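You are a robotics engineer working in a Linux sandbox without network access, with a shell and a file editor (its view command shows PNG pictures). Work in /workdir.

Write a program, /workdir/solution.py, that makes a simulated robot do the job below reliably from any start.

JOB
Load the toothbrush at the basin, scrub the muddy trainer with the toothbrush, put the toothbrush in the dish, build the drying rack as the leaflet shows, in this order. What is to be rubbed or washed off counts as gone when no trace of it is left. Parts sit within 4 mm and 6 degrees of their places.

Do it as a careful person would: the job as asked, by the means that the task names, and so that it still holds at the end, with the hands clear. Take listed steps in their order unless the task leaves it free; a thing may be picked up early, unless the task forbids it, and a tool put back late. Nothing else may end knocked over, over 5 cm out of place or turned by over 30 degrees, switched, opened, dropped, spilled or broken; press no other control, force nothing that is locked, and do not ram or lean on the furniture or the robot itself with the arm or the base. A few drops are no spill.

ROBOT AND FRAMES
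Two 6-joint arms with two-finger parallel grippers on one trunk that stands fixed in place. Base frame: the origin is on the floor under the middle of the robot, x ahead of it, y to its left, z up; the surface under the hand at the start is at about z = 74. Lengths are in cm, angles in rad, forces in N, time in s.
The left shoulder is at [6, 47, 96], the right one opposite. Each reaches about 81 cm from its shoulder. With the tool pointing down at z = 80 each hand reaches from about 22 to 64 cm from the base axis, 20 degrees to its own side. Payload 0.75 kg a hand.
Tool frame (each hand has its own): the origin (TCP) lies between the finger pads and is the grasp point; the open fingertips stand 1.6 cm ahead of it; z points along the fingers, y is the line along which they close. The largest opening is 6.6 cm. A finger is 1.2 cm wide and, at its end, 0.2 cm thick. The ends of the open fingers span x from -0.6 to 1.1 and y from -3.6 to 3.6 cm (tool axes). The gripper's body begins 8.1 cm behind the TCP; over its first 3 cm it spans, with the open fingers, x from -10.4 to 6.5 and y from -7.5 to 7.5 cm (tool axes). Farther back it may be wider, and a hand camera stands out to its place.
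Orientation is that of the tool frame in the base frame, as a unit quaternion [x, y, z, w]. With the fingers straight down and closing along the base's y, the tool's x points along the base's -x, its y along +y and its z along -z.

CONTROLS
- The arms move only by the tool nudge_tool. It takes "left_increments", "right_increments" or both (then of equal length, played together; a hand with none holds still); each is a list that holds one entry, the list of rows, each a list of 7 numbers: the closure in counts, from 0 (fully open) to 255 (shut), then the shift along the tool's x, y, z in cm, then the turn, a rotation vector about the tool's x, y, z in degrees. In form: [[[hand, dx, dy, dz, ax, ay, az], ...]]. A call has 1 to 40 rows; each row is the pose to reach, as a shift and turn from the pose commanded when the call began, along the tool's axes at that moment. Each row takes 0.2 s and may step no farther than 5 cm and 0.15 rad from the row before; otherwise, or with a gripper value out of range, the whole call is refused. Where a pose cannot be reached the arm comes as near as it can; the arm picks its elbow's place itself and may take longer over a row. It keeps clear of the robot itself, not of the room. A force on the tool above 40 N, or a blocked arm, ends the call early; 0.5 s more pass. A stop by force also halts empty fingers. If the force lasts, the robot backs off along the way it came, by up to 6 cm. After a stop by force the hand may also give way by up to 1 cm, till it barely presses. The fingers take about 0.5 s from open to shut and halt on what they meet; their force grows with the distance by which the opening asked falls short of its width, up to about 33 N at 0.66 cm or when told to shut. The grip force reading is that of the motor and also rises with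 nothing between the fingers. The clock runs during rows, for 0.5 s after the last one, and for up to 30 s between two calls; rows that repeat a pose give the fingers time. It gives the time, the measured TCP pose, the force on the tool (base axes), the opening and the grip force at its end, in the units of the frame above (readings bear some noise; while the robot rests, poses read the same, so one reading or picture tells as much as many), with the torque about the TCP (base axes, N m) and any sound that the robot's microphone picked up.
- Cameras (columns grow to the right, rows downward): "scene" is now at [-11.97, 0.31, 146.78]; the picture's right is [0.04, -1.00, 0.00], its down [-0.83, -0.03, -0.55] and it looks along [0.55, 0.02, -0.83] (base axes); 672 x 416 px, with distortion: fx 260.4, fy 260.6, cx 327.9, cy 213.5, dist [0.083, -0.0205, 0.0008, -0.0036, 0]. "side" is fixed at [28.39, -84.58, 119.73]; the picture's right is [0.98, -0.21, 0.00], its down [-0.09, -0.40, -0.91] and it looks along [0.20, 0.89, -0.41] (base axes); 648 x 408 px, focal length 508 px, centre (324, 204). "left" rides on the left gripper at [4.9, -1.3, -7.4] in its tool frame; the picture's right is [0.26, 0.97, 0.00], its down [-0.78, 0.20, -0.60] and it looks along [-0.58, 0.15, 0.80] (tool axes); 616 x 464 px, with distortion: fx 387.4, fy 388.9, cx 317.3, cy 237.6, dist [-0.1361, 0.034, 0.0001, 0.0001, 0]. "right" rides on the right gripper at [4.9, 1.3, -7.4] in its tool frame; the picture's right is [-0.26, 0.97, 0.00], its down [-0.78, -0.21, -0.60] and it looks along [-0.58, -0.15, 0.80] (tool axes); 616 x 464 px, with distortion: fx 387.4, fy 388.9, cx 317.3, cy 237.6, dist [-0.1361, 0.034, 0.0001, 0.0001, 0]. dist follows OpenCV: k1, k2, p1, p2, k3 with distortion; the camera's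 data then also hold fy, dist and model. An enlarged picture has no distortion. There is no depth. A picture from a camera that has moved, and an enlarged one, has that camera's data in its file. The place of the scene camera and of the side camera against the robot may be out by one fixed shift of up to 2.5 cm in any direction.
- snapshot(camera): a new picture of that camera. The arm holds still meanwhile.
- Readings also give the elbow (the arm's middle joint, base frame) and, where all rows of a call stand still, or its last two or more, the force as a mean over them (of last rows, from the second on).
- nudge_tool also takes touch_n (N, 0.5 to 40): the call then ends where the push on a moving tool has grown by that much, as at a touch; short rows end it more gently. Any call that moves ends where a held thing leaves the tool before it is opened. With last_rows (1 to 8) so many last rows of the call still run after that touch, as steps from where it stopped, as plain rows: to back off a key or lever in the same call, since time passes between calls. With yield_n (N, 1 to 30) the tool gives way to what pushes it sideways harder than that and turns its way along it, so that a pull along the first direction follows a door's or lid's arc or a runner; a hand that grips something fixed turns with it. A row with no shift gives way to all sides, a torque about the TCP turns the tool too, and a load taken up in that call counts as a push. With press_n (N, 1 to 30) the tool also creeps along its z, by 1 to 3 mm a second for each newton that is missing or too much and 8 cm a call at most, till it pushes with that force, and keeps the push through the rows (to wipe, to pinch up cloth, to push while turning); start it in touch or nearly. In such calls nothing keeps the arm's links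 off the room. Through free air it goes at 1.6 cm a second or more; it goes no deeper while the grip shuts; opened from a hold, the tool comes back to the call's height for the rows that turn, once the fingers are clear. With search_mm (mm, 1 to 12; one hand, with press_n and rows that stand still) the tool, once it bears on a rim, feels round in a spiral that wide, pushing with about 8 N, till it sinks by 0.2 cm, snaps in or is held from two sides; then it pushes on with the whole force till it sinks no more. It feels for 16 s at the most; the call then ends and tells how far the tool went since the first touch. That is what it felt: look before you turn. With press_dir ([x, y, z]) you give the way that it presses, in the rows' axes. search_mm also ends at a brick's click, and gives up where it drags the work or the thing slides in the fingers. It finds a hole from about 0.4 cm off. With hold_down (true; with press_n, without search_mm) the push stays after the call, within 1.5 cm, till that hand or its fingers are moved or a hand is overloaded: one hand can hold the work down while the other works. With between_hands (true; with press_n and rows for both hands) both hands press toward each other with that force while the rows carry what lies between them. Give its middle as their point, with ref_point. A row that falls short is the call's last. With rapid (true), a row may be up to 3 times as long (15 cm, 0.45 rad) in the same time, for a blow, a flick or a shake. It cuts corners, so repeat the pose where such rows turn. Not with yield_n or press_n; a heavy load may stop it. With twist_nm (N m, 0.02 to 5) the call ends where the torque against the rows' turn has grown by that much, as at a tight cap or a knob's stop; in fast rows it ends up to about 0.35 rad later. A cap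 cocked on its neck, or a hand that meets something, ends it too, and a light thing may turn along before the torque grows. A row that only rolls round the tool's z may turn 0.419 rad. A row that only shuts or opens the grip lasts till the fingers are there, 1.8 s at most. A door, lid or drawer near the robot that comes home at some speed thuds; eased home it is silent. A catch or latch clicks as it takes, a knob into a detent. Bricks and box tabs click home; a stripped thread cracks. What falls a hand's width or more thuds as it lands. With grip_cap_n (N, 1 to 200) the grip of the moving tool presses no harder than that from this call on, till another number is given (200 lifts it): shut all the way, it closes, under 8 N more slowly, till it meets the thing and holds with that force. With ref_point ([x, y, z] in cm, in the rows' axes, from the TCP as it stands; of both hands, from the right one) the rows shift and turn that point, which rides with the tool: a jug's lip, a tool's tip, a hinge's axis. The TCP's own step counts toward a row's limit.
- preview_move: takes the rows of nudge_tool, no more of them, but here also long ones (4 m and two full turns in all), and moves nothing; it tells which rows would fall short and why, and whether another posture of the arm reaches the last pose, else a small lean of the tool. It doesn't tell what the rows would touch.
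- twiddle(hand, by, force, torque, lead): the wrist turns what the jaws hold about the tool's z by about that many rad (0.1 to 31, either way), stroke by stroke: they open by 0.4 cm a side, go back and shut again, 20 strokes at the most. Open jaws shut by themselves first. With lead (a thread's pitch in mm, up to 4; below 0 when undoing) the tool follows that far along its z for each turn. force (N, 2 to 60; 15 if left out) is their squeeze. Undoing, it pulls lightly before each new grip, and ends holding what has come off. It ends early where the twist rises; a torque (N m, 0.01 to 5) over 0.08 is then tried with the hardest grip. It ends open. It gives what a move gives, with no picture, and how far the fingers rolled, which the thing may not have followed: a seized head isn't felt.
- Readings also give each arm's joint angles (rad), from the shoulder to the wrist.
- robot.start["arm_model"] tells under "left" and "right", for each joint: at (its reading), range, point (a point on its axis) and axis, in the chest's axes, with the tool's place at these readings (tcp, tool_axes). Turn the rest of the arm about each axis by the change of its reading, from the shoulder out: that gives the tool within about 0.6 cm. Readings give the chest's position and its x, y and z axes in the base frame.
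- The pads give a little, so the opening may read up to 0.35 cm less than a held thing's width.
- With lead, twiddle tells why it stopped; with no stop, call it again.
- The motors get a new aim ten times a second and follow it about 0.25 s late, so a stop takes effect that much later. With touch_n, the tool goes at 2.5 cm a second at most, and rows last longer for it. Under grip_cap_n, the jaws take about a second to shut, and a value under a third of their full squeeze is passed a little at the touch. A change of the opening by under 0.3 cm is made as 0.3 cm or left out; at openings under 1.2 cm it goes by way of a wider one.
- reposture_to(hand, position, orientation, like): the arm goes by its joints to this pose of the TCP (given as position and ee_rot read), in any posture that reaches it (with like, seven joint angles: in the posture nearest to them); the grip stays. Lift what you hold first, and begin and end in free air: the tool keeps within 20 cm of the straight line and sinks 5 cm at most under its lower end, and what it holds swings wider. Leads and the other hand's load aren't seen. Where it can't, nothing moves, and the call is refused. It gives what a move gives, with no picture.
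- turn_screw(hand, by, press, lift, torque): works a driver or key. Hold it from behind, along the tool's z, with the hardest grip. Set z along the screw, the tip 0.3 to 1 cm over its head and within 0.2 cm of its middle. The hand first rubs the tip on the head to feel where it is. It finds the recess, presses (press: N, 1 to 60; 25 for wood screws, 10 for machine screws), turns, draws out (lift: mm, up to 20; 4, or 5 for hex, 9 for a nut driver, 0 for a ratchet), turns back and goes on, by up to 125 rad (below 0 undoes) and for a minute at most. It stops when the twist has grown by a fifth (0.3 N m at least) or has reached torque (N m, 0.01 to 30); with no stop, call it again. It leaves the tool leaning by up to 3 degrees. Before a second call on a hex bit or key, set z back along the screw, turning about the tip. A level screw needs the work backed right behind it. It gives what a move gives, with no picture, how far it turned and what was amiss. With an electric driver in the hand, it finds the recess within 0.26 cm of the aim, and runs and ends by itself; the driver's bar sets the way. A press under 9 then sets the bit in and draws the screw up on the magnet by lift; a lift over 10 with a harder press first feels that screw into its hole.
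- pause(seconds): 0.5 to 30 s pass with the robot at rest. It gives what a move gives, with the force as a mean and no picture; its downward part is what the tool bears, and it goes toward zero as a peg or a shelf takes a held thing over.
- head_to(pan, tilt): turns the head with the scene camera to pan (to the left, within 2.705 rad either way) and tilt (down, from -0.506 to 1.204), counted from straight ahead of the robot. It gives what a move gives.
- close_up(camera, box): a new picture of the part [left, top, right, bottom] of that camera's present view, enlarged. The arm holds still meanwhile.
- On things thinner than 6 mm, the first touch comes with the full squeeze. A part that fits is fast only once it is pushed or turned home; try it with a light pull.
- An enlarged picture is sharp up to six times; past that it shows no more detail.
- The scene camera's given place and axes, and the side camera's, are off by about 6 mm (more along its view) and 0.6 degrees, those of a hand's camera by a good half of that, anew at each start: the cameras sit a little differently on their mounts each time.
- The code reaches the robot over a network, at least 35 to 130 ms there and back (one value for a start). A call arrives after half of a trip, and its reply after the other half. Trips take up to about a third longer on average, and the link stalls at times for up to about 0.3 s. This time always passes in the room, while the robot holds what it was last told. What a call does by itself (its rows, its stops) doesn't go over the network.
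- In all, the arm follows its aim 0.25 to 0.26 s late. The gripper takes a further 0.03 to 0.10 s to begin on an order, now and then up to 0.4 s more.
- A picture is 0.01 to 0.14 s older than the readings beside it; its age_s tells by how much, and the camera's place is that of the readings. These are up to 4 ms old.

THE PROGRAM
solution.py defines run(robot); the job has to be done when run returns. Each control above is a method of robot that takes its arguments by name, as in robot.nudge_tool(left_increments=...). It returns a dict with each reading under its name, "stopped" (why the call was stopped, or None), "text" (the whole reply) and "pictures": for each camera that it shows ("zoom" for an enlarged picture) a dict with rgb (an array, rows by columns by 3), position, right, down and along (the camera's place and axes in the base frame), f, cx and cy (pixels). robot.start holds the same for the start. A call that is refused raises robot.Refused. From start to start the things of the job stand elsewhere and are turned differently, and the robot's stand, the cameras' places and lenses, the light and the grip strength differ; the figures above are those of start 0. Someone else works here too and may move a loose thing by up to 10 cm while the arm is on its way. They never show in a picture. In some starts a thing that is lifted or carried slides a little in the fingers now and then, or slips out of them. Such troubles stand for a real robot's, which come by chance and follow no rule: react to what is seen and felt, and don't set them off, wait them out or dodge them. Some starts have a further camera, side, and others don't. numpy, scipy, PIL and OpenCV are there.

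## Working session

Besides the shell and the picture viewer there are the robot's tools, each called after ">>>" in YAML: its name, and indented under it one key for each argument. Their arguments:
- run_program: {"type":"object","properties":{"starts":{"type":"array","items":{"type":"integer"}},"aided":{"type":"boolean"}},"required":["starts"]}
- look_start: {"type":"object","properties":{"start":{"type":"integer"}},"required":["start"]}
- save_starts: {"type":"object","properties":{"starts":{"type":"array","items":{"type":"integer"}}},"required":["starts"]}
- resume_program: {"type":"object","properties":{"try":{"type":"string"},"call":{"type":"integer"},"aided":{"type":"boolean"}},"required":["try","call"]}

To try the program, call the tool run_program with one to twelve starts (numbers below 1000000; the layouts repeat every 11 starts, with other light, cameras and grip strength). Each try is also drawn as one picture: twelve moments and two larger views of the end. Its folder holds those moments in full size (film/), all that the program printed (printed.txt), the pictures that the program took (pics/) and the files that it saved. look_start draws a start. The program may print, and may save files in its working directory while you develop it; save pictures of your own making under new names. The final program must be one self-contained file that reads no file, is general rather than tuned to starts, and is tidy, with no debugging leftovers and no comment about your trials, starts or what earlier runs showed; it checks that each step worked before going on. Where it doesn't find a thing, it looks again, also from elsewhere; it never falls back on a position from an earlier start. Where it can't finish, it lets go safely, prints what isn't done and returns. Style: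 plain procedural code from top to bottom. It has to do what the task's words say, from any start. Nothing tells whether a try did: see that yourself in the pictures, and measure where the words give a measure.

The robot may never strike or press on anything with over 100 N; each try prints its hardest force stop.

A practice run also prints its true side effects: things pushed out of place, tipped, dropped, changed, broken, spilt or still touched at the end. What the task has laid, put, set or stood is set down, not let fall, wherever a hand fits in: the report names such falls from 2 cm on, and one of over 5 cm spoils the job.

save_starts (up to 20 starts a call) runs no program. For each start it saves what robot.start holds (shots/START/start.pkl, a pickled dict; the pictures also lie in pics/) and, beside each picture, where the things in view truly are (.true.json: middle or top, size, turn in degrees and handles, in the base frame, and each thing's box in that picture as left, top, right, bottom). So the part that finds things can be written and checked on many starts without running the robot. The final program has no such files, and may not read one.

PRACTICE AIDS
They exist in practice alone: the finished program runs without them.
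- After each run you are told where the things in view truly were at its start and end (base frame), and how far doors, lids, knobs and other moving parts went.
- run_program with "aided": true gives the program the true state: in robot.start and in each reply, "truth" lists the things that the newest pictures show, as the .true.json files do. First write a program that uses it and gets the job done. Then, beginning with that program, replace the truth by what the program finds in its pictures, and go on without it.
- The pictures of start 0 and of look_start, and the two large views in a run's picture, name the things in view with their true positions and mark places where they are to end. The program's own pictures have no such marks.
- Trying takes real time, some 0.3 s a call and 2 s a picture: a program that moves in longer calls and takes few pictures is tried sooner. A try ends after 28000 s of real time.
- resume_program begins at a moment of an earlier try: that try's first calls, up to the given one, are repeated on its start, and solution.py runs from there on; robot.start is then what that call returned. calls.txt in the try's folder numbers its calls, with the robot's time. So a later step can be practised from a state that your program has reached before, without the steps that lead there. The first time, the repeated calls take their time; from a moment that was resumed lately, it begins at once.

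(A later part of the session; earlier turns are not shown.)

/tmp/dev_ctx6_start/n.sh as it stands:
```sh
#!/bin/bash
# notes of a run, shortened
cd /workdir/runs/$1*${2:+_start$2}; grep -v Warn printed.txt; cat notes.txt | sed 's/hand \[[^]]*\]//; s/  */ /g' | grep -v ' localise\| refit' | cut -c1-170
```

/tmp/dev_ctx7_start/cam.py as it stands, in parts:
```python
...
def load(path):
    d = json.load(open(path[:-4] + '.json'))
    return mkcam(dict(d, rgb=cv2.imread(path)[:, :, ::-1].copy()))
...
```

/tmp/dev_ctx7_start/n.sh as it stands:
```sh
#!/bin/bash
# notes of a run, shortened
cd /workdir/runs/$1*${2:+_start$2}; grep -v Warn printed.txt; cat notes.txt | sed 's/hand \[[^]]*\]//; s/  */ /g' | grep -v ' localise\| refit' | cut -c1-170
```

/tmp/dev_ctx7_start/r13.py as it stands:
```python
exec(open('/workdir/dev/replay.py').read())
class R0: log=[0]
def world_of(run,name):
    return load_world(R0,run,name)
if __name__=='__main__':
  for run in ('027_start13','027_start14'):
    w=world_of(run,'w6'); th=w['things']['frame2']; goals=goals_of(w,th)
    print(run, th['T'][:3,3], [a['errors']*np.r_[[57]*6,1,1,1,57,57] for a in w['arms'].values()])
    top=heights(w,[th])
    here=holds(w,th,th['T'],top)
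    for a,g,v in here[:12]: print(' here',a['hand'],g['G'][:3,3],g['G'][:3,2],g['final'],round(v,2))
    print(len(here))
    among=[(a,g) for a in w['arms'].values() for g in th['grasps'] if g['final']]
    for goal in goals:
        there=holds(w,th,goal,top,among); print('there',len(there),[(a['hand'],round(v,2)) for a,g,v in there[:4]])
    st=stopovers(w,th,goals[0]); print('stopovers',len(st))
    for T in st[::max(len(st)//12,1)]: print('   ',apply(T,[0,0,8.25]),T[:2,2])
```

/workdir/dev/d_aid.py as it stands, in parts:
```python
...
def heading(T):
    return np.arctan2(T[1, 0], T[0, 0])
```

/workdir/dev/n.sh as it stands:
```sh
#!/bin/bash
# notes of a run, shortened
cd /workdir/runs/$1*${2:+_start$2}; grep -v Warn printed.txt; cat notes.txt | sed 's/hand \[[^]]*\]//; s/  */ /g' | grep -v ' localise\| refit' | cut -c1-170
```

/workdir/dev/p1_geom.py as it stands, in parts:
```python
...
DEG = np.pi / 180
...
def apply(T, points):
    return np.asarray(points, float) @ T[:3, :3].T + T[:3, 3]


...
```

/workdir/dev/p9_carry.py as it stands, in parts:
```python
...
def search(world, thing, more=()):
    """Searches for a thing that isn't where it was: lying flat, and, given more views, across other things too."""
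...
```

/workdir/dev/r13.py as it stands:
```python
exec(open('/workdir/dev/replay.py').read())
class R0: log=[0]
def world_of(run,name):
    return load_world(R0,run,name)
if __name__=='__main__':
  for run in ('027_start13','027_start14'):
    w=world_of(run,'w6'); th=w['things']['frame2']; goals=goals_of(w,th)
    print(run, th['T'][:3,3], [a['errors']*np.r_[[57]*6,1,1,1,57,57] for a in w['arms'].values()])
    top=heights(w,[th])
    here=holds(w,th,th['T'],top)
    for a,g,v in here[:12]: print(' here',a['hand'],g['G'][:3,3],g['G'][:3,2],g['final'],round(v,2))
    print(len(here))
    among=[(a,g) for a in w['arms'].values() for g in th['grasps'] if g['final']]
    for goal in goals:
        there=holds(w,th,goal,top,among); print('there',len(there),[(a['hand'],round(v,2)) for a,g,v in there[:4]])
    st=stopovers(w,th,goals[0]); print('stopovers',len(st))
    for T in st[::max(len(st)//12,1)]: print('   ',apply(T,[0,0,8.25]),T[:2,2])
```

```bash
cd /workdir/dev; for s in 26 27 37; do echo "=== $s"; ./n.sh 034 $s | sed -n '/saved w0/,/saved w2/p' | grep -v "measure\|mud \|look right tr\|look basin" | cut -c1-140 | awk '/MISHAP/{c++} c<1 || /MISHAP|width|bare|down/' ; done; for s in 28 29 30 31 32 33 34 35 36; do ./n.sh 034 $s | sed -n '/saved w0/,/saved w2/p' | grep "down\|under\|bare" | cut -c1-110 | awk '!/bare/ || !b++'; done
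```

```text
=== 26
 146 saved w0 after call 79
 157 look toothbrush thing [-0.06 -0.02 0. -0. -0. -0.19] 0.98 1226 #83 err [ 0.59 -0.25 0.03] yaw -1.8/-1.0 tilt 0.0/180
 159 at grasp [ 0.02 -0.01 0.05 0.11 -0.11 -0.24]
 161 width 1.08 [ 0. 0.1 0.05 0.16 -0.05 0.33]
 166 look toothbrush thing [ 0.09 -0.07 -0.03 0.01 0.05 -0.27] 0.96 899 #89 err [ 0.6 -0.27 -0.02] yaw -2.2/-2.0 tilt 0.2/180
 175 look toothbrush thing [ 0.01 -0.06 0.05 -0.29 0.32 -0.2 ] 0.98 682 #94 err [ 0.34 -0.17 0.07] yaw 29.6/31.0 tilt 37.0/144
 185 look toothbrush thing [ 0. 0. -0.01 0.57 -0.6 0.27] 0.97 675 #99 err [ 0.4 -0.3 0.05] yaw 29.7/31.0 tilt 36.4/144
 186 under water 1.02
 196 look toothbrush thing [-0.03 0.04 -0.06 0.04 0.58 0.32] 0.96 903 #104 err [ 0.57 -0.31 -0.02] yaw -1.3/-1.0 tilt 0.8/179
 202 down [ 0.17 -0.1 0.05 0.03 -0.1 -0.07] 0.00
 205 saved w1 after call 111
 218 look toothbrush thing [ 0.02 -0. 0. -0. -0. -0.15] 0.98 1052 #119 err [ 0.62 -0.3 0.03] yaw -1.8/-1.0 tilt 0.0/180
 221 at grasp [ 0.05 -0.07 -0.04 -0.08 0.04 -0.11]
 222 width 1.15 [ 0. -0.09 -0.01 -0.04 -0.06 -0.13]
 227 look toothbrush thing [-0. -0.05 0.1 0.03 0.16 0.61] 0.98 956 #126 err [ 0.62 -0.32 0.08] yaw -1.2/-1.0 tilt 0.8/179
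 237 look toothbrush thing [-0.16 0.06 -0.11 0.78 0.15 -0.7 ] 0.97 1148 #131 err [ 0.22 -0.02 -0.01] yaw 101.0/102.0 tilt 18.3/162
 239 bare 0.67 [ 0.84 0.56 -0.74] [-0.05 0.71 -0.07] [0. 0. 0.]
 260 look toothbrush thing [-0.3 0.08 -0.81 8.65 1.7 -2.6 ] 0.95 1132 #140 err [0.16 0.09 0.11] yaw 99.5/101.0 tilt 18.3/160
 261 bare 0.47 [ 8.22 1.61 -2.16] [-0.08 9.88 -0.27] [0. 0. 0.]
 281 look toothbrush thing [-0.26 -0.02 -0.83 8.06 1.55 -2.37] 0.98 1102 #149 err [0.13 0.07 0.09] yaw 99.4/100.0 tilt 18.0/161
 282 bare 0.30 [ 7.8 1.37 -2.24] [-0.13 18.43 -0.5 ] [0. 0. 0.]
 288 look toothbrush thing [ 0.06 -0.01 0.05 0.02 0.49 0.07] 0.98 977 #153 err [ 0.62 -0.28 0.11] yaw -1.2/0.0 tilt 18.4/162
 296 down [-0.84 0.09 2.09 0.5 18.18 -0.64] 5.17
 309 look toothbrush thing [ 0.04 0. 0. 0. -0. -0.13] 0.98 1074 #170 err [ 0.65 -0.28 0.03] yaw -0.7/0.0 tilt 0.0/180
 312 at grasp [ 0. -0.01 0.02 0.06 -0.05 0.18]
 313 width 1.15 [-0.03 0.1 -0.02 -0.26 -0.03 0.21]
 316 look toothbrush thing [ 0. -0.11 0.1 -0.04 -0.03 0.15] 0.98 955 #178 err [ 0.65 -0.33 0.03] yaw -0.5/0.0 tilt 0.2/180
 324 look toothbrush thing [-0.05 -0.09 -0.01 0.56 0.1 -0.51] 0.97 1141 #183 err [0.09 0.07 0.05] yaw 101.4/103.0 tilt 17.5/162
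 324 bare 0.63 [ 0.59 -0.31 -0.55] [ 0.28 0.68 -0.03] [0. 0. 0.]
 343 look toothbrush thing [-0.27 0.04 -0.77 8.01 1.58 -2.25] 0.96 1129 #192 err [0.11 0.12 0.15] yaw 99.8/101.0 tilt 18.1/159
 344 bare 0.46 [ 8.08 1.48 -2.21] [ 0.29 9.13 -0.36] [0. 0. 0.]
 361 look toothbrush thing [-0.25 -0.02 -0.76 7.73 1.55 -2.52] 0.98 1105 #201 err [0.08 0.05 0.13] yaw 99.7/101.0 tilt 18.1/161
 362 bare 0.25 [ 7.92 1.51 -2.33] [ 0.2 17.42 -0.38] [0. 0. 0.]
 367 look toothbrush thing [ 0.13 -0.02 -0.07 0.03 0.31 0.01] 0.99 995 #205 err [ 0.6 -0.31 0.07] yaw -0.4/0.0 tilt 17.5/163
 377 down [-0.67 -0.08 2.01 0.22 17.15 -0.33] 4.94
 389 look toothbrush thing [-0.12 -0.04 0. 0. -0. -1.77] 0.48 1062 #224 err [ 0.38 -0.46 0.13] yaw 4.1/1.0 tilt 0.0/171
 389 MISHAP the toothbrush isn't seen where it should be
 397 MISHAP the toothbrush isn't seen where it should be
 408 width 1.15 [-0.1 -0. 0.07 -0.28 0.09 0.14]
 423 bare -0.37 [ 0.88 0.47 -0.4 ] [-0.15 8.94 0.78] [0. 0. 0.]
 434 down [-0.14 0.06 -0.12 -0.04 0.23 0.05] 0.00
 450 width 1.15 [-0.08 0.04 -0.02 -0.08 0.16 -0.12]
 461 bare 0.55 [ 0.81 0.32 -1.25] [-0.06 0.81 0.58] [0. 0. 0.]
 494 down [ 0.04 -0.03 0.03 0.05 -0.2 0.06] 0.00
=== 27
 82 saved w0 after call 43
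 92 look toothbrush thing [ 0.04 -0.02 -0. 0. 0. 0.02] 0.97 1359 #47 err [ 0.57 -0.16 0.03] yaw -17.0/-17.0 tilt 0.0/180
 94 at grasp [ 0.06 -0.02 0.06 -0.15 -0.3 -0.13]
 95 width 1.10 [-0.04 -0.14 0.05 0.02 -0.1 -0.17]
 99 look toothbrush thing [-0.03 0.09 0.1 0.15 0.27 0.18] 0.95 818 #53 err [ 0.45 -0.18 0.07] yaw -16.9/-17.0 tilt 0.3/180
 110 look toothbrush thing [-0.08 -0.03 0.04 -0.6 0.43 -0.3 ] 0.96 564 #58 err [ 0.21 -0.27 0.24] yaw 44.0/45.0 tilt 45.6/135
 122 look toothbrush thing [-0.01 0.05 0.02 0.44 -0.2 0.24] 0.94 560 #63 err [ 0.17 -0.31 0.18] yaw 45.6/47.0 tilt 44.8/136
 122 under water 1.05
 135 look toothbrush thing [ 0.02 -0.01 -0.11 -0.01 -0.14 0.15] 0.96 810 #68 err [ 0.47 -0.27 0.08] yaw -16.7/-16.0 tilt 0.2/180
 143 down [-0.11 0.05 -0.17 -0.01 0.42 -0.02] 0.00
 147 saved w1 after call 76
 160 look toothbrush thing [ 0.13 -0.04 0. -0. -0. -0.15] 0.97 1069 #84 err [ 0.61 -0.18 0.03] yaw -17.1/-17.0 tilt 0.0/180
 166 at grasp [ 0.07 0.03 -0.03 0.14 -0.04 -0.11]
 167 width 1.15 [-0. 0.05 -0.21 0.19 0.17 -0.1 ]
 171 look toothbrush thing [-0.01 -0.01 0.1 -0.06 -0.3 -0.06] 0.96 939 #96 err [ 0.58 -0.13 -0.08] yaw -17.2/-17.0 tilt 0.0/180
 181 look toothbrush thing [ 0.04 -0.03 0.02 0.32 0.03 0.17] 0.96 1041 #101 err [ 0.23 0.04 -0.03] yaw 90.4/91.0 tilt 18.4/162
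 183 bare 0.73 [ 0.5 0.27 -0.08] [-0.18 0.12 -0.06] [0. 0. 0.]
 205 look toothbrush thing [-0.16 0.05 -0.57 5.71 -0.03 -1.15] 0.96 1033 #110 err [0.18 0.06 0.06] yaw 89.1/90.0 tilt 17.8/161
 206 bare 0.56 [ 5.82 -0.15 -1.32] [-0.17 5.91 -0.69] [0. 0. 0.]
 229 look toothbrush thing [-0.19 0.06 -0.63 5.93 -0.07 -1.8 ] 0.96 1021 #119 err [0.13 0.03 0.07] yaw 88.7/89.0 tilt 18.0/161
 230 bare 0.42 [ 5.7 0.02 -1.76] [-0.23 12.07 -0.82] [0. 0. 0.]
 255 look toothbrush thing [-0.28 0.06 -0.99 8.77 -0.09 -2.43] 0.74 1021 #128 err [0.14 0.1 0.08] yaw 88.0/89.0 tilt 18.7/161
 256 bare 0.27 [ 8.97 -0.01 -2.44] [-0.28 21.22 -1.24] [0. 0. 0.]
 264 look toothbrush thing [-0.04 -0.02 -0.05 -0. -0.16 -0.05] 0.97 947 #132 err [ 0.42 -0.26 0.14] yaw -16.0/-15.0 tilt 21.5/159
 274 down [-0.88 0.42 2.61 6.27 20.74 -1.14] 6.05
 287 look toothbrush thing [ 0.17 -0.11 0. 0. -0. -3.76] 0.51 1078 #153 err [ 0.38 -0.36 0.13] yaw -14.9/-17.0 tilt 0.0/171
 287 MISHAP the toothbrush isn't seen where it should be
 297 MISHAP the toothbrush isn't seen where it should be
 306 MISHAP the toothbrush isn't seen where it should be
 317 width 1.18 [ 0.03 -0.06 0.11 -0.35 0.15 0.06]
 328 bare -0.24 [ 0.42 -0.12 -0.02] [0.21 7.44 0.7 ] [0. 0. 0.]
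 338 down [-0.01 0.05 -0.04 0.02 -0.03 -0.03] 0.00
 351 width 1.15 [-0.13 -0.01 0.06 0.1 0.03 0.33]
 360 bare 0.53 [-0.13 0.56 -0.65] [-0.09 -0.15 -0.51] [0. 0. 0.]
 380 bare 0.45 [ 4.36 0.63 -1.19] [-0.09 4.01 -0.51] [0. 0. 0.]
 414 down [-0.03 -0.03 -0.05 -0.03 0.04 -0.05] 0.00
=== 37
 80 saved w0 after call 43
 92 look toothbrush thing [-0.02 -0.02 0. -0. -0. -0.05] 0.99 1091 #47 err [ 0.5 -0.18 0.03] yaw -1.5/-1.0 tilt 0.0/180
 95 at grasp [-0.05 -0.08 0.05 -0.23 -0.01 -0.19]
 96 width 1.10 [-0.06 -0.01 0.07 0.02 0.07 0.06]
 102 look toothbrush thing [ 0.03 -0.01 0.03 0.04 0.58 -0.18] 0.98 839 #53 err [ 0.48 -0.24 -0.02] yaw -1.7/-1.0 tilt 0.6/180
 110 look toothbrush thing [ 0.02 -0.01 -0. -0.2 0.25 -0.1 ] 1.00 705 #58 err [ 0.29 -0.18 0.04] yaw 29.5/30.0 tilt 37.5/143
 122 look toothbrush thing [-0.07 0.01 0.04 0. 0.18 0.14] 0.95 715 #63 err [ 0.31 -0.26 0.07] yaw 30.0/31.0 tilt 36.8/144
 122 under water 1.09
 134 look toothbrush thing [ 0.04 -0.01 -0.08 0. -0.33 0.05] 0.98 834 #68 err [ 0.46 -0.3 -0. ] yaw -1.4/-1.0 tilt 0.3/179
 145 down [ 0.11 -0.02 -0.07 -0.1 -0.05 -0.04] 0.00
 148 saved w1 after call 80
 161 look toothbrush thing [ 0.07 -0.01 0. -0. -0. -0.15] 0.98 981 #88 err [ 0.62 -0.24 0.03] yaw -1.5/-1.0 tilt 0.0/180
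 166 at grasp [ 0.02 0.09 -0.03 0.29 -0.16 -0.12]
 167 width 1.16 [ 0.04 0.1 -0.03 0.34 -0.21 -0.13]
 171 look toothbrush thing [-0.04 -0.03 0.05 -0.01 -0.21 -0.33] 0.99 887 #98 err [ 0.6 -0.19 -0.01] yaw -1.9/-1.0 tilt 0.4/179
 180 look toothbrush thing [-0.04 -0.01 -0.03 0.56 0.15 -0.16] 0.98 1061 #103 err [0.09 0.04 0.07] yaw 101.6/102.0 tilt 18.1/162
 181 bare 0.69 [ 0.43 0.21 -0.26] [-0.4 0.71 0.49] [0. 0. 0.]
 201 look toothbrush thing [-0.19 0.04 -0.79 8.96 1.74 -1.85] 0.96 1045 #112 err [0.16 0.06 0.03] yaw 99.8/100.0 tilt 18.1/161
 202 bare 0.44 [ 9.06 1.37 -2.08] [-0.31 9.89 -0.41] [0. 0. 0.]
 226 look toothbrush thing [-0.24 0.02 -0.83 8.45 1.6 -2.63] 0.96 1026 #121 err [0.12 0.09 0.07] yaw 99.1/100.0 tilt 18.2/161
 228 bare 0.20 [ 8.53 1.49 -2.76] [-0.39 18.8 -0.48] [0. 0. 0.]
 235 look toothbrush thing [ 0.01 -0.01 -0.02 0.04 -0.28 -0.05] 1.00 921 #125 err [ 0.43 -0.26 0.15] yaw -0.9/0.0 tilt 19.4/161
 246 down [-0.7 0.11 2.17 0.18 19.13 -0.32] 5.30
 258 look toothbrush thing [ 0.19 -0.18 -0. 0. -0. -2.36] 0.54 995 #141 err [ 0.48 -0.54 0.23] yaw 1.6/-1.0 tilt 0.0/171
 258 MISHAP the toothbrush isn't seen where it should be
 266 MISHAP the toothbrush isn't seen where it should be
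 275 MISHAP the toothbrush isn't seen where it should be
 287 width 1.16 [-0.14 0.09 -0.07 0.06 0.25 -0.04]
 299 bare -0.22 [ 0.81 -0.19 -0.81] [-0.25 8.53 1.14] [0. 0. 0.]
 309 down [-0.2 -0.06 -0.15 -0.03 0.72 0.08] 0.00
 322 width 1.16 [ 0.05 0.03 0.01 0.29 -0.3 -0. ]
 333 bare -0.31 [ 4.16 2.25 -1.31] [-0.28 12.27 0.55] [0. 0. 0.]
 346 down [-0.14 -0.06 0.01 -0.02 0.34 -0.04] 0.00
 358 width 1.16 [ 0.02 0.03 0.06 0.03 -0.02 0.15]
 368 bare 0.54 [ 1.07 0.23 -0.88] [-0.01 0.36 0.51] [0. 0. 0.]
 388 bare 0.33 [ 6.97 1.35 -1.3 ] [ 0.02 7.68 -0.17] [0. 0. 0.]
 406 bare 0.15 [10.61 2.27 -1.93] [ 0.11 18.62 -1.72] [0. 0. 0.]
 420 down [-0.04 0.05 -0.05 0.27 0.14 -0.25] 0.00
 434 width 1.16 [ 0.04 -0.02 0.06 0.19 -0.21 -0.03]
 444 bare 0.59 [-0.2 0.9 -1.15] [-0.15 -0.34 0.19] [0. 0. 0.]
 464 bare 0.36 [ 8. 1.88 -2.12] [-0.16 8.09 -0.19] [0. 0. 0.]
 495 down [ 0.08 -0.1 0.03 -0.33 -0.33 -0.32] 0.00
 140 under water 1.05
 165 down [-0.08 -0.02 -0.13 -0.1 0.21 -0.04] 0.00
 212 bare 0.70 [0.38 0.18 0.34] [ 0.29 0.17 -0.12] [0. 0. 0.]
 363 down [-0.12 0.02 -0.12 0.04 0.19 0.09] 0.00
 120 under water 1.08
 143 down [-0.15 -0.02 0.03 -0.26 0.2 0.04] 0.00
 178 bare 0.65 [ 0.35 -0.05 -0.22] [-0.09 0.36 0.36] [0. 0. 0.]
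 246 down [-0.71 0. 1.91 -1.24 16.16 -0.5 ] 4.56
 358 down [-0.92 -0. 2.5 -1.96 21.4 -0.89] 6.02
 122 under water 1.21
 148 down [-0.08 -0.05 -0.09 0.15 0.44 -0.1 ] 0.00
 194 bare 0.69 [-0.23 0.36 -0.18] [0.06 0.21 0.06] [0. 0. 0.]
 294 down [-0.28 -0.14 -0.12 0.19 0.67 0.18] 0.00
 365 down [ 0.16 -0.01 -0.05 0. -0.27 0.31] 0.00
 129 under water 0.90
 147 down [-0.07 -0.02 0.02 -0.18 0.07 -0.06] 0.00
 183 bare 0.71 [0.74 0.3 0.05] [0.01 0.19 0.13] [0. 0. 0.]
 300 down [-0.79 0.38 2.29 5.83 19.38 -0.99] 5.73
 361 down [ 0.1 0. 0.05 -0.21 -0.13 -0.16] 0.00
 131 under water 1.22
 149 down [-0.12 -0.01 -0.06 -0.05 0.45 -0.01] 0.00
 188 bare 0.80 [-0.49 0.29 -0.07] [ 0.02 -0.13 0.42] [0. 0. 0.]
 286 down [-0.93 0.21 2.21 3.04 19.44 -0.62] 5.33
 382 down [-0.32 0.15 0.79 1.07 8.63 -0.99] 2.25
 124 under water 1.21
 146 down [ 0.07 0.05 0.09 -0.3 0.11 0.3 ] 0.00
 178 bare 0.80 [ 0.71 0.07 -0.4 ] [ 0.02 -0.36 -0.03] [0. 0. 0.]
 267 down [-0.91 0.17 2.22 -1.75 19.76 -1.19] 5.52
 363 down [-0. 0.01 -0.14 -0.04 -0.28 0.01] 0.00
 139 under water 1.12
 160 down [-0.1 -0.14 0.23 -0.91 -3.77 -0.24] 0.00
 199 bare 0.59 [ 0.01 -0.14 -0.05] [-0.01 0.51 -0.27] [0. 0. 0.]
 357 down [ 0.05 0.02 -0.06 -0.08 -0.05 0.01] 0.00
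 124 under water 1.09
 148 down [ 0. -0.09 0.04 -0.08 0.03 0.04] 0.00
 189 bare 0.67 [ 0.9 0.14 -0.33] [ 0.46 -0.06 -0.46] [0. 0. 0.]
 309 down [-0.22 -0. -0.05 -0.25 0.44 0.09] 0.00
 377 down [ 0.22 0.05 0.06 -0.07 -0.47 -0.04] 0.00
 126 under water 1.37
 144 down [ 0.08 -0.03 0.09 0.08 -0.3 -0.23] 0.00
 180 bare 0.81 [ 0.13 -0.1 -0.05] [-0.2 0.15 -0.41] [0. 0. 0.]
 323 down [-0.06 0. -0.04 0.16 0.3 0.14] 0.00
```

View /workdir/runs/034_start27/look_153.jpg

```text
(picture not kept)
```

```bash
cd /workdir/dev; for s in 12 13 14 15 16 17 18 19 20 21 22 23; do echo -n "$s: "; ./n.sh 027 $s | sed -n '/saved w1/,/saved w2/p' | grep "bare\|mud \|width" | sed 's/^ *[0-9]* //; s/\[ */[/g' | awk '/^bare/{printf "b%s%s,%s ", $2,$3,$4} /^mud/{printf "m%s ", $2} /^width/{printf "| "}'; echo; done; echo; for s in 26 27 28 29 30 31 32 33 34 35 36 37; do echo -n "$s: "; ./n.sh 034 $s | sed -n '/saved w1/,/saved w2/p' | grep "bare\|mud \|width" | sed 's/^ *[0-9]* //; s/\[ */[/g' | awk '/^bare/{printf "b%s%s ", $2,$3} /^mud/{printf "m%s ", $2} /^width/{printf "| "}'; echo; done; diff <(sed -n '/^def scrub_poses/,/^def dish_poses/p; /^def stroke/,$p' /tmp/dev_ctx7_start/pa_wash.py) <(sed -n '/^def scrub_poses/,/^def dish_poses/p; /^def stroke/,$p' pa_wash.py) | cut -c1-170
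```

```text
12: m839 | m832 b0.81[0.33,0.12 m738 b0.69[0.6,-0.02 m149 b0.58[0.9,0.16 m0 b0.50[3.5,0.65 m0 b0.40[3.34,0.61 m0 | 
13: m845 | m863 b0.67[0.2,0.49 m738 b0.54[0.72,0.12 m0 b0.39[0.52,0.31 m0 b0.28[1.11,0.16 m0 
14: m854 | m840 b0.62[0.37,-0. m700 b0.51[-1.73,-0.36 m0 b0.46[-2.06,-0.32 m0 b0.40[-2.08,-0.03 m0 
15: m843 | m844 b0.73[0.75,0.48 m777 b0.54[4.5,0.71 m292 b0.33[8.46,1.74 m0 b0.22[9.33,1.71 | m0 b0.57[0.12,0.28 m0 b0.38[4.39,0.83 m0 | 
16: m821 | m815 b0.66[4.96,0.06 m765 b0.49[5.82,0.39 m643 b0.37[7.47,0.27 m221 b0.18[8.99,-0.05 | m205 b0.52[3.14,0.22 m0 b0.32[9.85,0.22 m0 b0.20[13.5,-0.02 | m0 b0.62[-0.57,-0.03 m0 
17: m858 | m875 b0.79[0.41,0.28 m772 b0.62[-0.17,-0.2 m260 b0.47[0.57,-0.22 m0 b0.35[2.77,-0.18 m0 b0.23[3.98,0. | m0 b0.71[-0.29,-0.02 m0 | 
18: m835 | m834 b0.66[0.5,0.46 m768 b0.49[3.83,-0.42 m281 b0.35[5.58,-0.33 m0 b0.26[6.41,-0.2 m0 b0.18[7.16,-0.19 | m0 b0.63[0.06,-0.08 m0 | 
19: m873 | m867 b0.67[-0.53,-0.04 m779 b0.58[-0.58,-0.01 m240 b0.48[-0.24,0.08 m0 b0.46[0.6,-0.06 m0 b0.35[1.05,0.23 m0 | 
20: m836 | m828 b0.73[0.52,0.22 m731 b0.53[3.01,-0.08 m237 b0.42[5.14,-0.27 m0 b0.35[5.78,-0.06 m0 b0.26[6.34,-0.09 m0 | 
21: m846 | m848 b0.55[0.07,0.4 m757 b0.39[5.06,-0.14 m188 b0.21[6.8,-0.33 | m188 b0.55[0.09,0.52 m0 b0.44[3.63,-0.15 m0 b0.27[6.3,-0.14 m0 | 
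22: m849 | m871 b0.82[0.28,-0.09 m801 b0.58[4.85,0.2 m584 b0.35[5.72,0.28 m267 b0.13[5.58,0.17 | m263 b0.68[0.26,0.06 m0 b0.49[5.13,0.31 m0 b0.26[5.66,0.54 m0 | 
23: m833 | m822 b0.73[0.43,-0.24 m699 b0.63[0.67,0.35 m0 b0.52[2.49,0.29 m0 b0.43[3.3,0.48 m0 

26: m836 | m844 b0.67[0.84 m743 b0.47[8.22 m279 b0.30[7.8 | m288 b0.63[0.59 m0 b0.46[8.08 m0 b0.25[7.92 | m0 b-0.37[0.88 | m0 b0.55[0.81 m0 | 
27: m795 | m806 b0.73[0.5 m692 b0.56[5.82 m199 b0.42[5.7 m0 b0.27[8.97 | m0 b-0.24[0.42 | m0 b0.53[-0.13 m0 b0.45[4.36 m0 | 
28: m842 | m857 b0.70[0.38 m721 b0.61[0.36 m187 b0.53[0.98 m0 b0.42[3.65 m0 b0.33[1.31 m0 | 
29: m842 | m841 b0.65[0.35 m759 b0.40[7.47 m287 b0.21[7.63 | m283 b0.60[0.01 m0 b0.47[6.46 m0 b0.26[6.09 m0 | 
30: m853 | m852 b0.69[-0.23 m737 b0.51[-0.75 m0 b0.27[-0.74 m0 b0.06[-0.97 | m0 b0.59[-0.73 m0 | | 
31: m850 | m839 b0.71[0.74 m753 b0.55[4.55 m255 b0.45[4.25 m0 b0.35[4.54 m0 b0.28[6.47 | m0 b0.60[1.73 m0 | 
32: m849 | m851 b0.80[-0.49 m762 b0.57[5.94 m249 b0.40[5.67 m0 b0.32[6.6 | m0 b0.60[-0.39 m0 b0.44[4.47 m0 | 
33: m853 | m861 b0.80[0.71 m789 b0.59[7.16 m327 b0.38[6.86 m197 b0.25[5.48 | m183 b0.79[0.24 m0 b0.55[7.98 m0 b0.31[4.85 m0 | | 
34: m845 | m840 b0.59[0.01 m716 b0.50[0.01 m161 b0.49[0.26 m0 b0.45[0.46 m0 b0.41[-0.15 m0 | 
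35: m854 | m867 b0.67[0.9 m734 b0.54[0.27 m204 b0.44[1.1 m0 b0.30[2.1 m0 b0.18[1.07 | m0 b0.71[0.4 m0 | 
36: m839 | m833 b0.81[0.13 m693 b0.75[-1.37 m0 b0.65[-1.06 m0 b0.59[-3.45 m0 | 
37: m826 | m834 b0.69[0.43 m758 b0.44[9.06 m649 b0.20[8.53 | m666 b-0.22[0.81 | m657 b-0.31[4.16 | m672 b0.54[1.07 m178 b0.33[6.97 m0 b0.15[10.61 | m0 b0.59[-0.2 m0 b0.36[8. m0 | 
7,8c7,8
<     found = [(sloping @ pose(R=rz(side * (90 + more) * DEG)) @ pose(-BRISTLES), abs(more) / 60 + 0.1 * (side < 0))
<              for side in (1, -1) for more in (-15, 0, 15, 30, 45)]
---
>     found = [(sloping @ pose(R=rz(side * (90 + more) * DEG) @ ry(4 * DEG)) @ pose(-BRISTLES),
>               abs(more) / 60 + 0.1 * (side < 0)) for side in (1, -1) for more in (-15, 0, 15, 30, 45)]
42,43c42
<     R = (T @ arm['grasp'])[:3, :3]
<     for bout in range(10):
---
>     for _ in range(10):
53,54c52,55
<         note('bare', bare, gap(T, brush['T'])[3:] / DEG)
<         if bare < 0.25 or length(gap(T, brush['T'])[3:]) > 15 * DEG:
---
>         level = leaving(arm, T)
>         note('bare', bare, gap(T, brush['T'])[3:] / DEG, gap(grasp['G'], arm['grasp'])[3:] / DEG, gap(T @ arm['grasp'], level)[3:] / DEG)
>         askew, slid = length(gap(T @ arm['grasp'], level)[3:]), length(gap(grasp['G'], arm['grasp'])[3:])
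>         if bare < 0.25 or askew > 8 * DEG or slid > 18 * DEG:
56c57,58
<         stroke(world, arm, trainer, spots.mean(0) if len(spots) else world['patch'] + world['finish'].pop(), R)
---
>         spot = spots.mean(0) if len(spots) else world['patch'] + world['finish'].pop()
>         stroke(world, arm, trainer, spot, level[:3, :3])
```

```bash
cd /workdir/dev; cat > r21.py <<'E'
__name__='x'; exec(open('/workdir/dev/r13.py').read())
import glob,re,os
for d in sorted(glob.glob('/workdir/runs/027*'))+sorted(glob.glob('/workdir/runs/034*')):
    L=open(d+'/notes.txt').read().splitlines()
    k=[i for i,l in enumerate(L) if ' bare ' in l]
    n=int(re.search(r'#(\d+)',[l for l in L[:k[1]] if 'look toothbrush' in l][-1]).group(1))
    n0=int(re.search(r'#(\d+)',[l for l in L[:k[0]] if 'look toothbrush' in l][-1]).group(1))
    w0=pickle.load(open(d+'/look_%03d.pkl'%n0,'rb')); arm=w0[0]['arms'][w0[1]]
    G=arm['grasp']; T=arm['held']['T']
    # patch: finger's inner face within the head's side
    u,v=np.meshgrid(np.arange(-3,3,.02),np.arange(-2,1.6,.02)); s=(1.6-v)/7.1
    ins=(u>-.22-2.51*s)&(u<.78+1.45*s)
    P=apply(G,np.c_[u[ins],np.zeros(ins.sum()),v[ins]]); P=P[(P[:,2]>.19)&(P[:,2]<.8)&(P[:,0]>6)&(P[:,0]<9.1)]
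    tr=w0[0]['things']['right trainer']['T']
    vals=[float(x) for x in re.findall(r'-?\d+\.?\d*',L[k[1]].split('bare')[1])]
    v0=[float(x) for x in re.findall(r'-?\d+\.?\d*',L[k[0]].split('bare')[1])]
    rot=(np.array(vals[1:4])-(v0[1:4] if '027' in d else 0))@T[:3,1]
    print(os.path.basename(d),w0[1],'z',G[:3,2],'x',G[0,0].round(1),'patch %.2f..%.2f mid %.2f'%(P[:,0].min(),P[:,0].max(),P[:,0].mean()),'yaw %.0f'%((heading(T)-heading(tr))/DEG),'rot %.1f'%rot,'dbare %.2f'%(vals[0]-v0[0]))
E
python3 r21.py
```

```text
027_start12 left z [ 0.25  0.   -0.97] x 1.0 patch 6.67..8.19 mid 7.51 yaw -90 rot 0.3 dbare -0.12
027_start13 left z [ 0.57  0.   -0.82] x 0.8 patch 6.12..8.22 mid 7.29 yaw 90 rot -0.1 dbare -0.13
027_start14 left z [ 0.17  0.   -0.99] x -1.0 patch 6.09..7.57 mid 6.86 yaw -90 rot -2.3 dbare -0.11
027_start15 left z [ 0.26  0.   -0.97] x -1.0 patch 6.18..7.61 mid 6.95 yaw 90 rot -3.9 dbare -0.19
027_start16 left z [-0.01  0.   -1.  ] x -1.0 patch 6.38..7.88 mid 7.10 yaw 90 rot -0.9 dbare -0.17
027_start17 left z [ 0.42 -0.   -0.91] x 0.9 patch 6.55..8.25 mid 7.49 yaw 90 rot 0.7 dbare -0.17
027_start18 left z [ 0.09  0.   -1.  ] x -1.0 patch 6.30..7.81 mid 7.06 yaw 90 rot -3.7 dbare -0.17
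027_start19 left z [ 0.51 -0.   -0.86] x 0.9 patch 6.35..8.31 mid 7.44 yaw -90 rot 0.0 dbare -0.09
027_start20 left z [-0.01 -0.   -1.  ] x -1.0 patch 6.41..7.87 mid 7.11 yaw 90 rot -2.6 dbare -0.20
027_start21 left z [ 0.33 -0.   -0.94] x -0.9 patch 6.07..7.63 mid 6.93 yaw 90 rot -5.0 dbare -0.16
027_start22 left z [ 0. -0. -1.] x -1.0 patch 6.35..7.73 mid 7.03 yaw 90 rot -4.6 dbare -0.24
027_start23 left z [ 0.26 -0.   -0.97] x 1.0 patch 6.80..8.35 mid 7.66 yaw -90 rot 0.5 dbare -0.10
034_start26 left z [ 0.26 -0.   -0.97] x -1.0 patch 6.18..7.64 mid 6.97 yaw 91 rot -8.6 dbare -0.20
034_start27 left z [-0. -0. -1.] x -1.0 patch 6.41..7.81 mid 7.08 yaw 91 rot -5.9 dbare -0.17
034_start28 left z [ 0.5   0.   -0.87] x 0.9 patch 6.34..8.29 mid 7.43 yaw 92 rot -0.3 dbare -0.09
034_start29 left z [-0. -0. -1.] x -1.0 patch 6.25..7.69 mid 6.95 yaw 91 rot -7.6 dbare -0.25
034_start30 left z [ 0.5  -0.   -0.86] x 0.9 patch 6.40..8.35 mid 7.49 yaw -91 rot -0.6 dbare -0.18
034_start31 left z [-0.  0. -1.] x -1.0 patch 6.30..7.76 mid 6.99 yaw 91 rot -4.6 dbare -0.16
034_start32 left z [ 0.34  0.   -0.94] x -0.9 patch 6.27..7.70 mid 7.05 yaw 91 rot -6.0 dbare -0.23
034_start33 left z [ 0.01  0.   -1.  ] x -1.0 patch 6.31..7.75 mid 7.02 yaw 91 rot -7.3 dbare -0.21
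034_start34 left z [ 0.34 -0.   -0.94] x 0.9 patch 6.50..8.20 mid 7.44 yaw -91 rot 0.0 dbare -0.09
034_start35 left z [ 0.59 -0.   -0.81] x 0.8 patch 6.04..8.24 mid 7.28 yaw 91 rot -0.1 dbare -0.13
034_start36 left z [ 0.17 -0.   -0.99] x -1.0 patch 6.44..7.84 mid 7.17 yaw -77 rot -1.5 dbare -0.06
034_start37 left z [ 0.25 -0.   -0.97] x -1.0 patch 6.22..7.65 mid 6.99 yaw 91 rot -9.4 dbare -0.25
```

```bash
cd /workdir/runs; cat 034*/notes.txt | grep " look " | sed 's/\[[^]]*\]//g' | awk '{n=$3; s=$6; if (n=="left"||n=="right") {n=$4; s=$7}; gsub(/[12]/,"",n); print n, s}' | sort -k1,1 -k2,2n | awk '{if ($1!=l) {printf "\n%s:", $1; c=0; l=$1}; if (c++<30) printf " %s", $2}'; echo; cd /workdir/dev; ./n.sh 034 34 | grep -B3 -A6 MISHAP | cut -c1-150; ./n.sh 034 36 | grep "rail2" | tail -8 | cut -c1-150;  ./n.sh 034 30 | sed -n '/saved w1/,/saved w3/p' | tail -22 | cut -c1-150
```

```text
basin: 0.86 0.88 0.89 0.90 0.91 0.92 0.92 0.92 0.95 0.96 0.97 0.98
frame: 0.34 0.60 0.75 0.77 0.80 0.82 0.82 0.84 0.84 0.84 0.85 0.85 0.86 0.86 0.86 0.86 0.86 0.87 0.87 0.87 0.87 0.87 0.87 0.87 0.87 0.87 0.87 0.88 0.88 0.88
insole: 0.87 0.87 0.88 0.90 0.91 0.91 0.91 0.92 0.92 0.93 0.95 0.96 0.97 0.97 0.97 0.97 0.98 0.98 0.98 0.99 0.99 0.99 0.99 0.99 0.99 0.99 0.99 0.99 0.99 0.99
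rail: 0.04 0.95 0.96 0.96 0.96 0.98 0.98 0.98 0.98 0.98 0.98 0.98 0.98 0.98 0.98 0.98 0.98 0.98 0.99 0.99 0.99 0.99 0.99 0.99 0.99 0.99 0.99 0.99 0.99 0.99
toothbrush: 0.48 0.48 0.50 0.50 0.51 0.51 0.52 0.54 0.60 0.61 0.61 0.62 0.62 0.63 0.74 0.83 0.85 0.86 0.86 0.88 0.89 0.91 0.91 0.91 0.92 0.94 0.94 0.94 0.94 0.94
trainer: 0.06 0.08 0.11 0.16 0.16 0.17 0.17 0.19 0.20 0.20 0.22 0.22 0.22 0.22 0.23 0.25 0.25 0.26 0.26 0.27 0.28 0.30 0.31 0.32 0.32 0.33 0.33 0.34 0.35 0.35
 371 look right trainer thing [-0. -0.01 0. -0. -0. -0.07] 0.96 1672 #163 err [ 0.15 -0.04 -0. ] yaw 4.9/5.0 tilt 0.0/0
 377 at grasp [ 0.04 -0.08 0.07 -0.08 -0.25 0.13]
 379 width 0.35 [-0.03 0.15 0.02 0.25 0.05 0.07]
 383 MISHAP the right trainer has slipped out of the fingers
 387 measure left trainer [-0.01 0. 0. 0. -0. 0.02] 0.96 1011 #179 err [ 0.14 -0.03 0. ] yaw 0.0/0.0 tilt 0.0/0
 388 measure right trainer [ 0.01 -0.99 -0. 0. -0. 0.96] 0.24 1084 #180 err [ 2.15 0.47 -0. ] yaw 5.8/4.0 tilt 0.0/0
 391 search right trainer True 0.57 [44.5 22. 74. ]
 393 measure right trainer [-1.19 -0.59 -0. -0. 0. -3.5 ] 0.96 1076 #182 err [ 0.1 -0.08 -0. ] yaw 3.5/4.0 tilt 0.0/0
 393 == right trainer off by 28.12 False [ 3.23 27.92 -0.86 -0. 0. 3.02]
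 393 move right trainer -0.00
 627 look rail2 thing [-0.04 0.03 -0.09 0.33 0. 0.11] 1.00 1371 #373 err [-0.05 -0.14 -0.03] yaw 0.0/90.0 tilt 0.6/0
 630 look rail2 thing [-0.02 0.01 0.03 -0.02 0. -0.1 ] 1.00 1371 #376 err [-0.09 -0.11 -0.01] yaw -0.5/90.0 tilt 0.1/0
 638 look rail2 thing [ 0.01 -0.01 0.02 0.03 0.01 0.04] 1.00 1365 #387 err [-0.04 -0.07 0.01] yaw -0.5/90.0 tilt 0.1/0
 652 measure rail2 [-0.05 -0.01 0. 0. -0. -0.11] 0.99 1321 #399 err [-0.05 -0.04 -0. ] yaw -0.4/90.0 tilt 0.0/9
 652 == rail2 off by 0.05 False [-0.05 -0.01 0. -0. -0. -0.11]
 741 measure rail2 [-0.02 -0. 0. 0. -0. 0.09] 0.75 1322 #476 err [-0.07 -0.05 -0. ] yaw -0.3/90.0 tilt 0.0/9
 774 measure rail2 [-0.01 0. 0. 0. -0. -0.01] 0.75 1323 #503 err [-0.07 -0.04 -0. ] yaw -0.3/90.0 tilt 0.0/9
 808 measure rail2 [ 0. -0. 0. 0. -0. 0.01] 0.66 1006 #530 err [-0.07 -0.04 -0. ] yaw -0.3/90.0 tilt 0.0/9
 752 look right insole thing [-0.12 -0.1 -0.13 1.59 0.56 0.25] 1.00 1004 #512 err [-0.28 -0.15 0.15] yaw -0.9/-1.0 tilt 2.2/2
 761 down [-0.17 0.15 0.13 0.23 -0.07 0.18] 0.00
 767 measure tray [ 0. -0.01 -0. -0. -0. -0. ] 0.93 2351 #525
 768 measure left trainer [ 0.01 -0. -0. 0. -0. -0.02] 0.91 793 #526 err [ 0.01 -0.03 -0.04] yaw -0.2/-1.0 tilt 0.0/0
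 769 measure right trainer [-0.01 0.01 0. 0. -0. 0.13] 0.74 1133 #527 err [ 0.11 0. -0.04] yaw -1.0/-2.0 tilt 0.0/0
 769 measure rail1 [-0.04 0. 0. 0. -0. 0.13] 0.79 1166 #528 err [-0.1 -0.17 0. ] yaw -1.4/88.0 tilt 0.0/9
 770 measure rail2 [-0.05 -0. 0. 0. -0. 0.01] 0.67 1033 #529 err [-0.13 -0.03 -0. ] yaw -1.4/88.0 tilt 0.0/9
 771 measure right insole [ 0.27 -0.21 0. -0. 0. 0.02] 1.00 905 #530 err [-0.08 -0.2 0. ] yaw -1.2/-2.0 tilt 0.0/0
 771 == right insole off by 0.34 False [ 0.27 -0.2 -0. 0. 0. 0.03]
 771 move right insole -0.01
 771 right [-2.53 -0.15 0.51] [ 0.09 -0. -1. ] [41.43 -1.93 90.8 ] [0. 0. 0. 0. 0. 0.]
 777 look right insole thing [-0.03 0.02 0. 0. 0. 0.15] 0.91 1190 #533 err [-0.11 -0.19 0. ] yaw -1.0/-2.0 tilt 0.0/0
 779 at grasp [-0.03 0. -0.09 0.09 0.03 -0.07]
 780 width 6.01 [-0.05 0. -0.13 -0.09 -0.16 -0.02]
 784 look right insole thing [ 0.07 0. 0.16 0.1 -0.87 -0.27] 0.97 1066 #541 err [-0.02 -0.19 0.07] yaw -1.6/-2.0 tilt 0.8/0
 787 look right insole thing [-0. -0.01 -0.01 -0.13 0.06 0.01] 0.97 1069 #544 err [-0.03 -0.19 0.03] yaw -0.8/-2.0 tilt 0.3/1
 800 down [-0.07 -0.03 0.02 0.04 -0.09 0.24] 0.00
 807 measure right trainer [-0. -0. 0. 0. -0. -0.] 0.76 1131 #560 err [ 0.11 0. -0.04] yaw -1.0/-2.0 tilt 0.0/0
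 808 measure rail2 [ 0. 0. 0. 0. -0. 0.01] 0.68 1028 #561 err [-0.03 -0.03 -0. ] yaw -1.4/88.0 tilt 0.0/9
 809 measure right insole [ 0.04 0.04 0. -0. -0. -0.22] 1.00 909 #562 err [-0.11 -0.23 0. ] yaw -1.4/-2.0 tilt 0.0/0
 809 == right insole off by 0.08 False [ 0.04 0.04 0. -0. -0. -0.22]
 809 saved w11 after call 562
```

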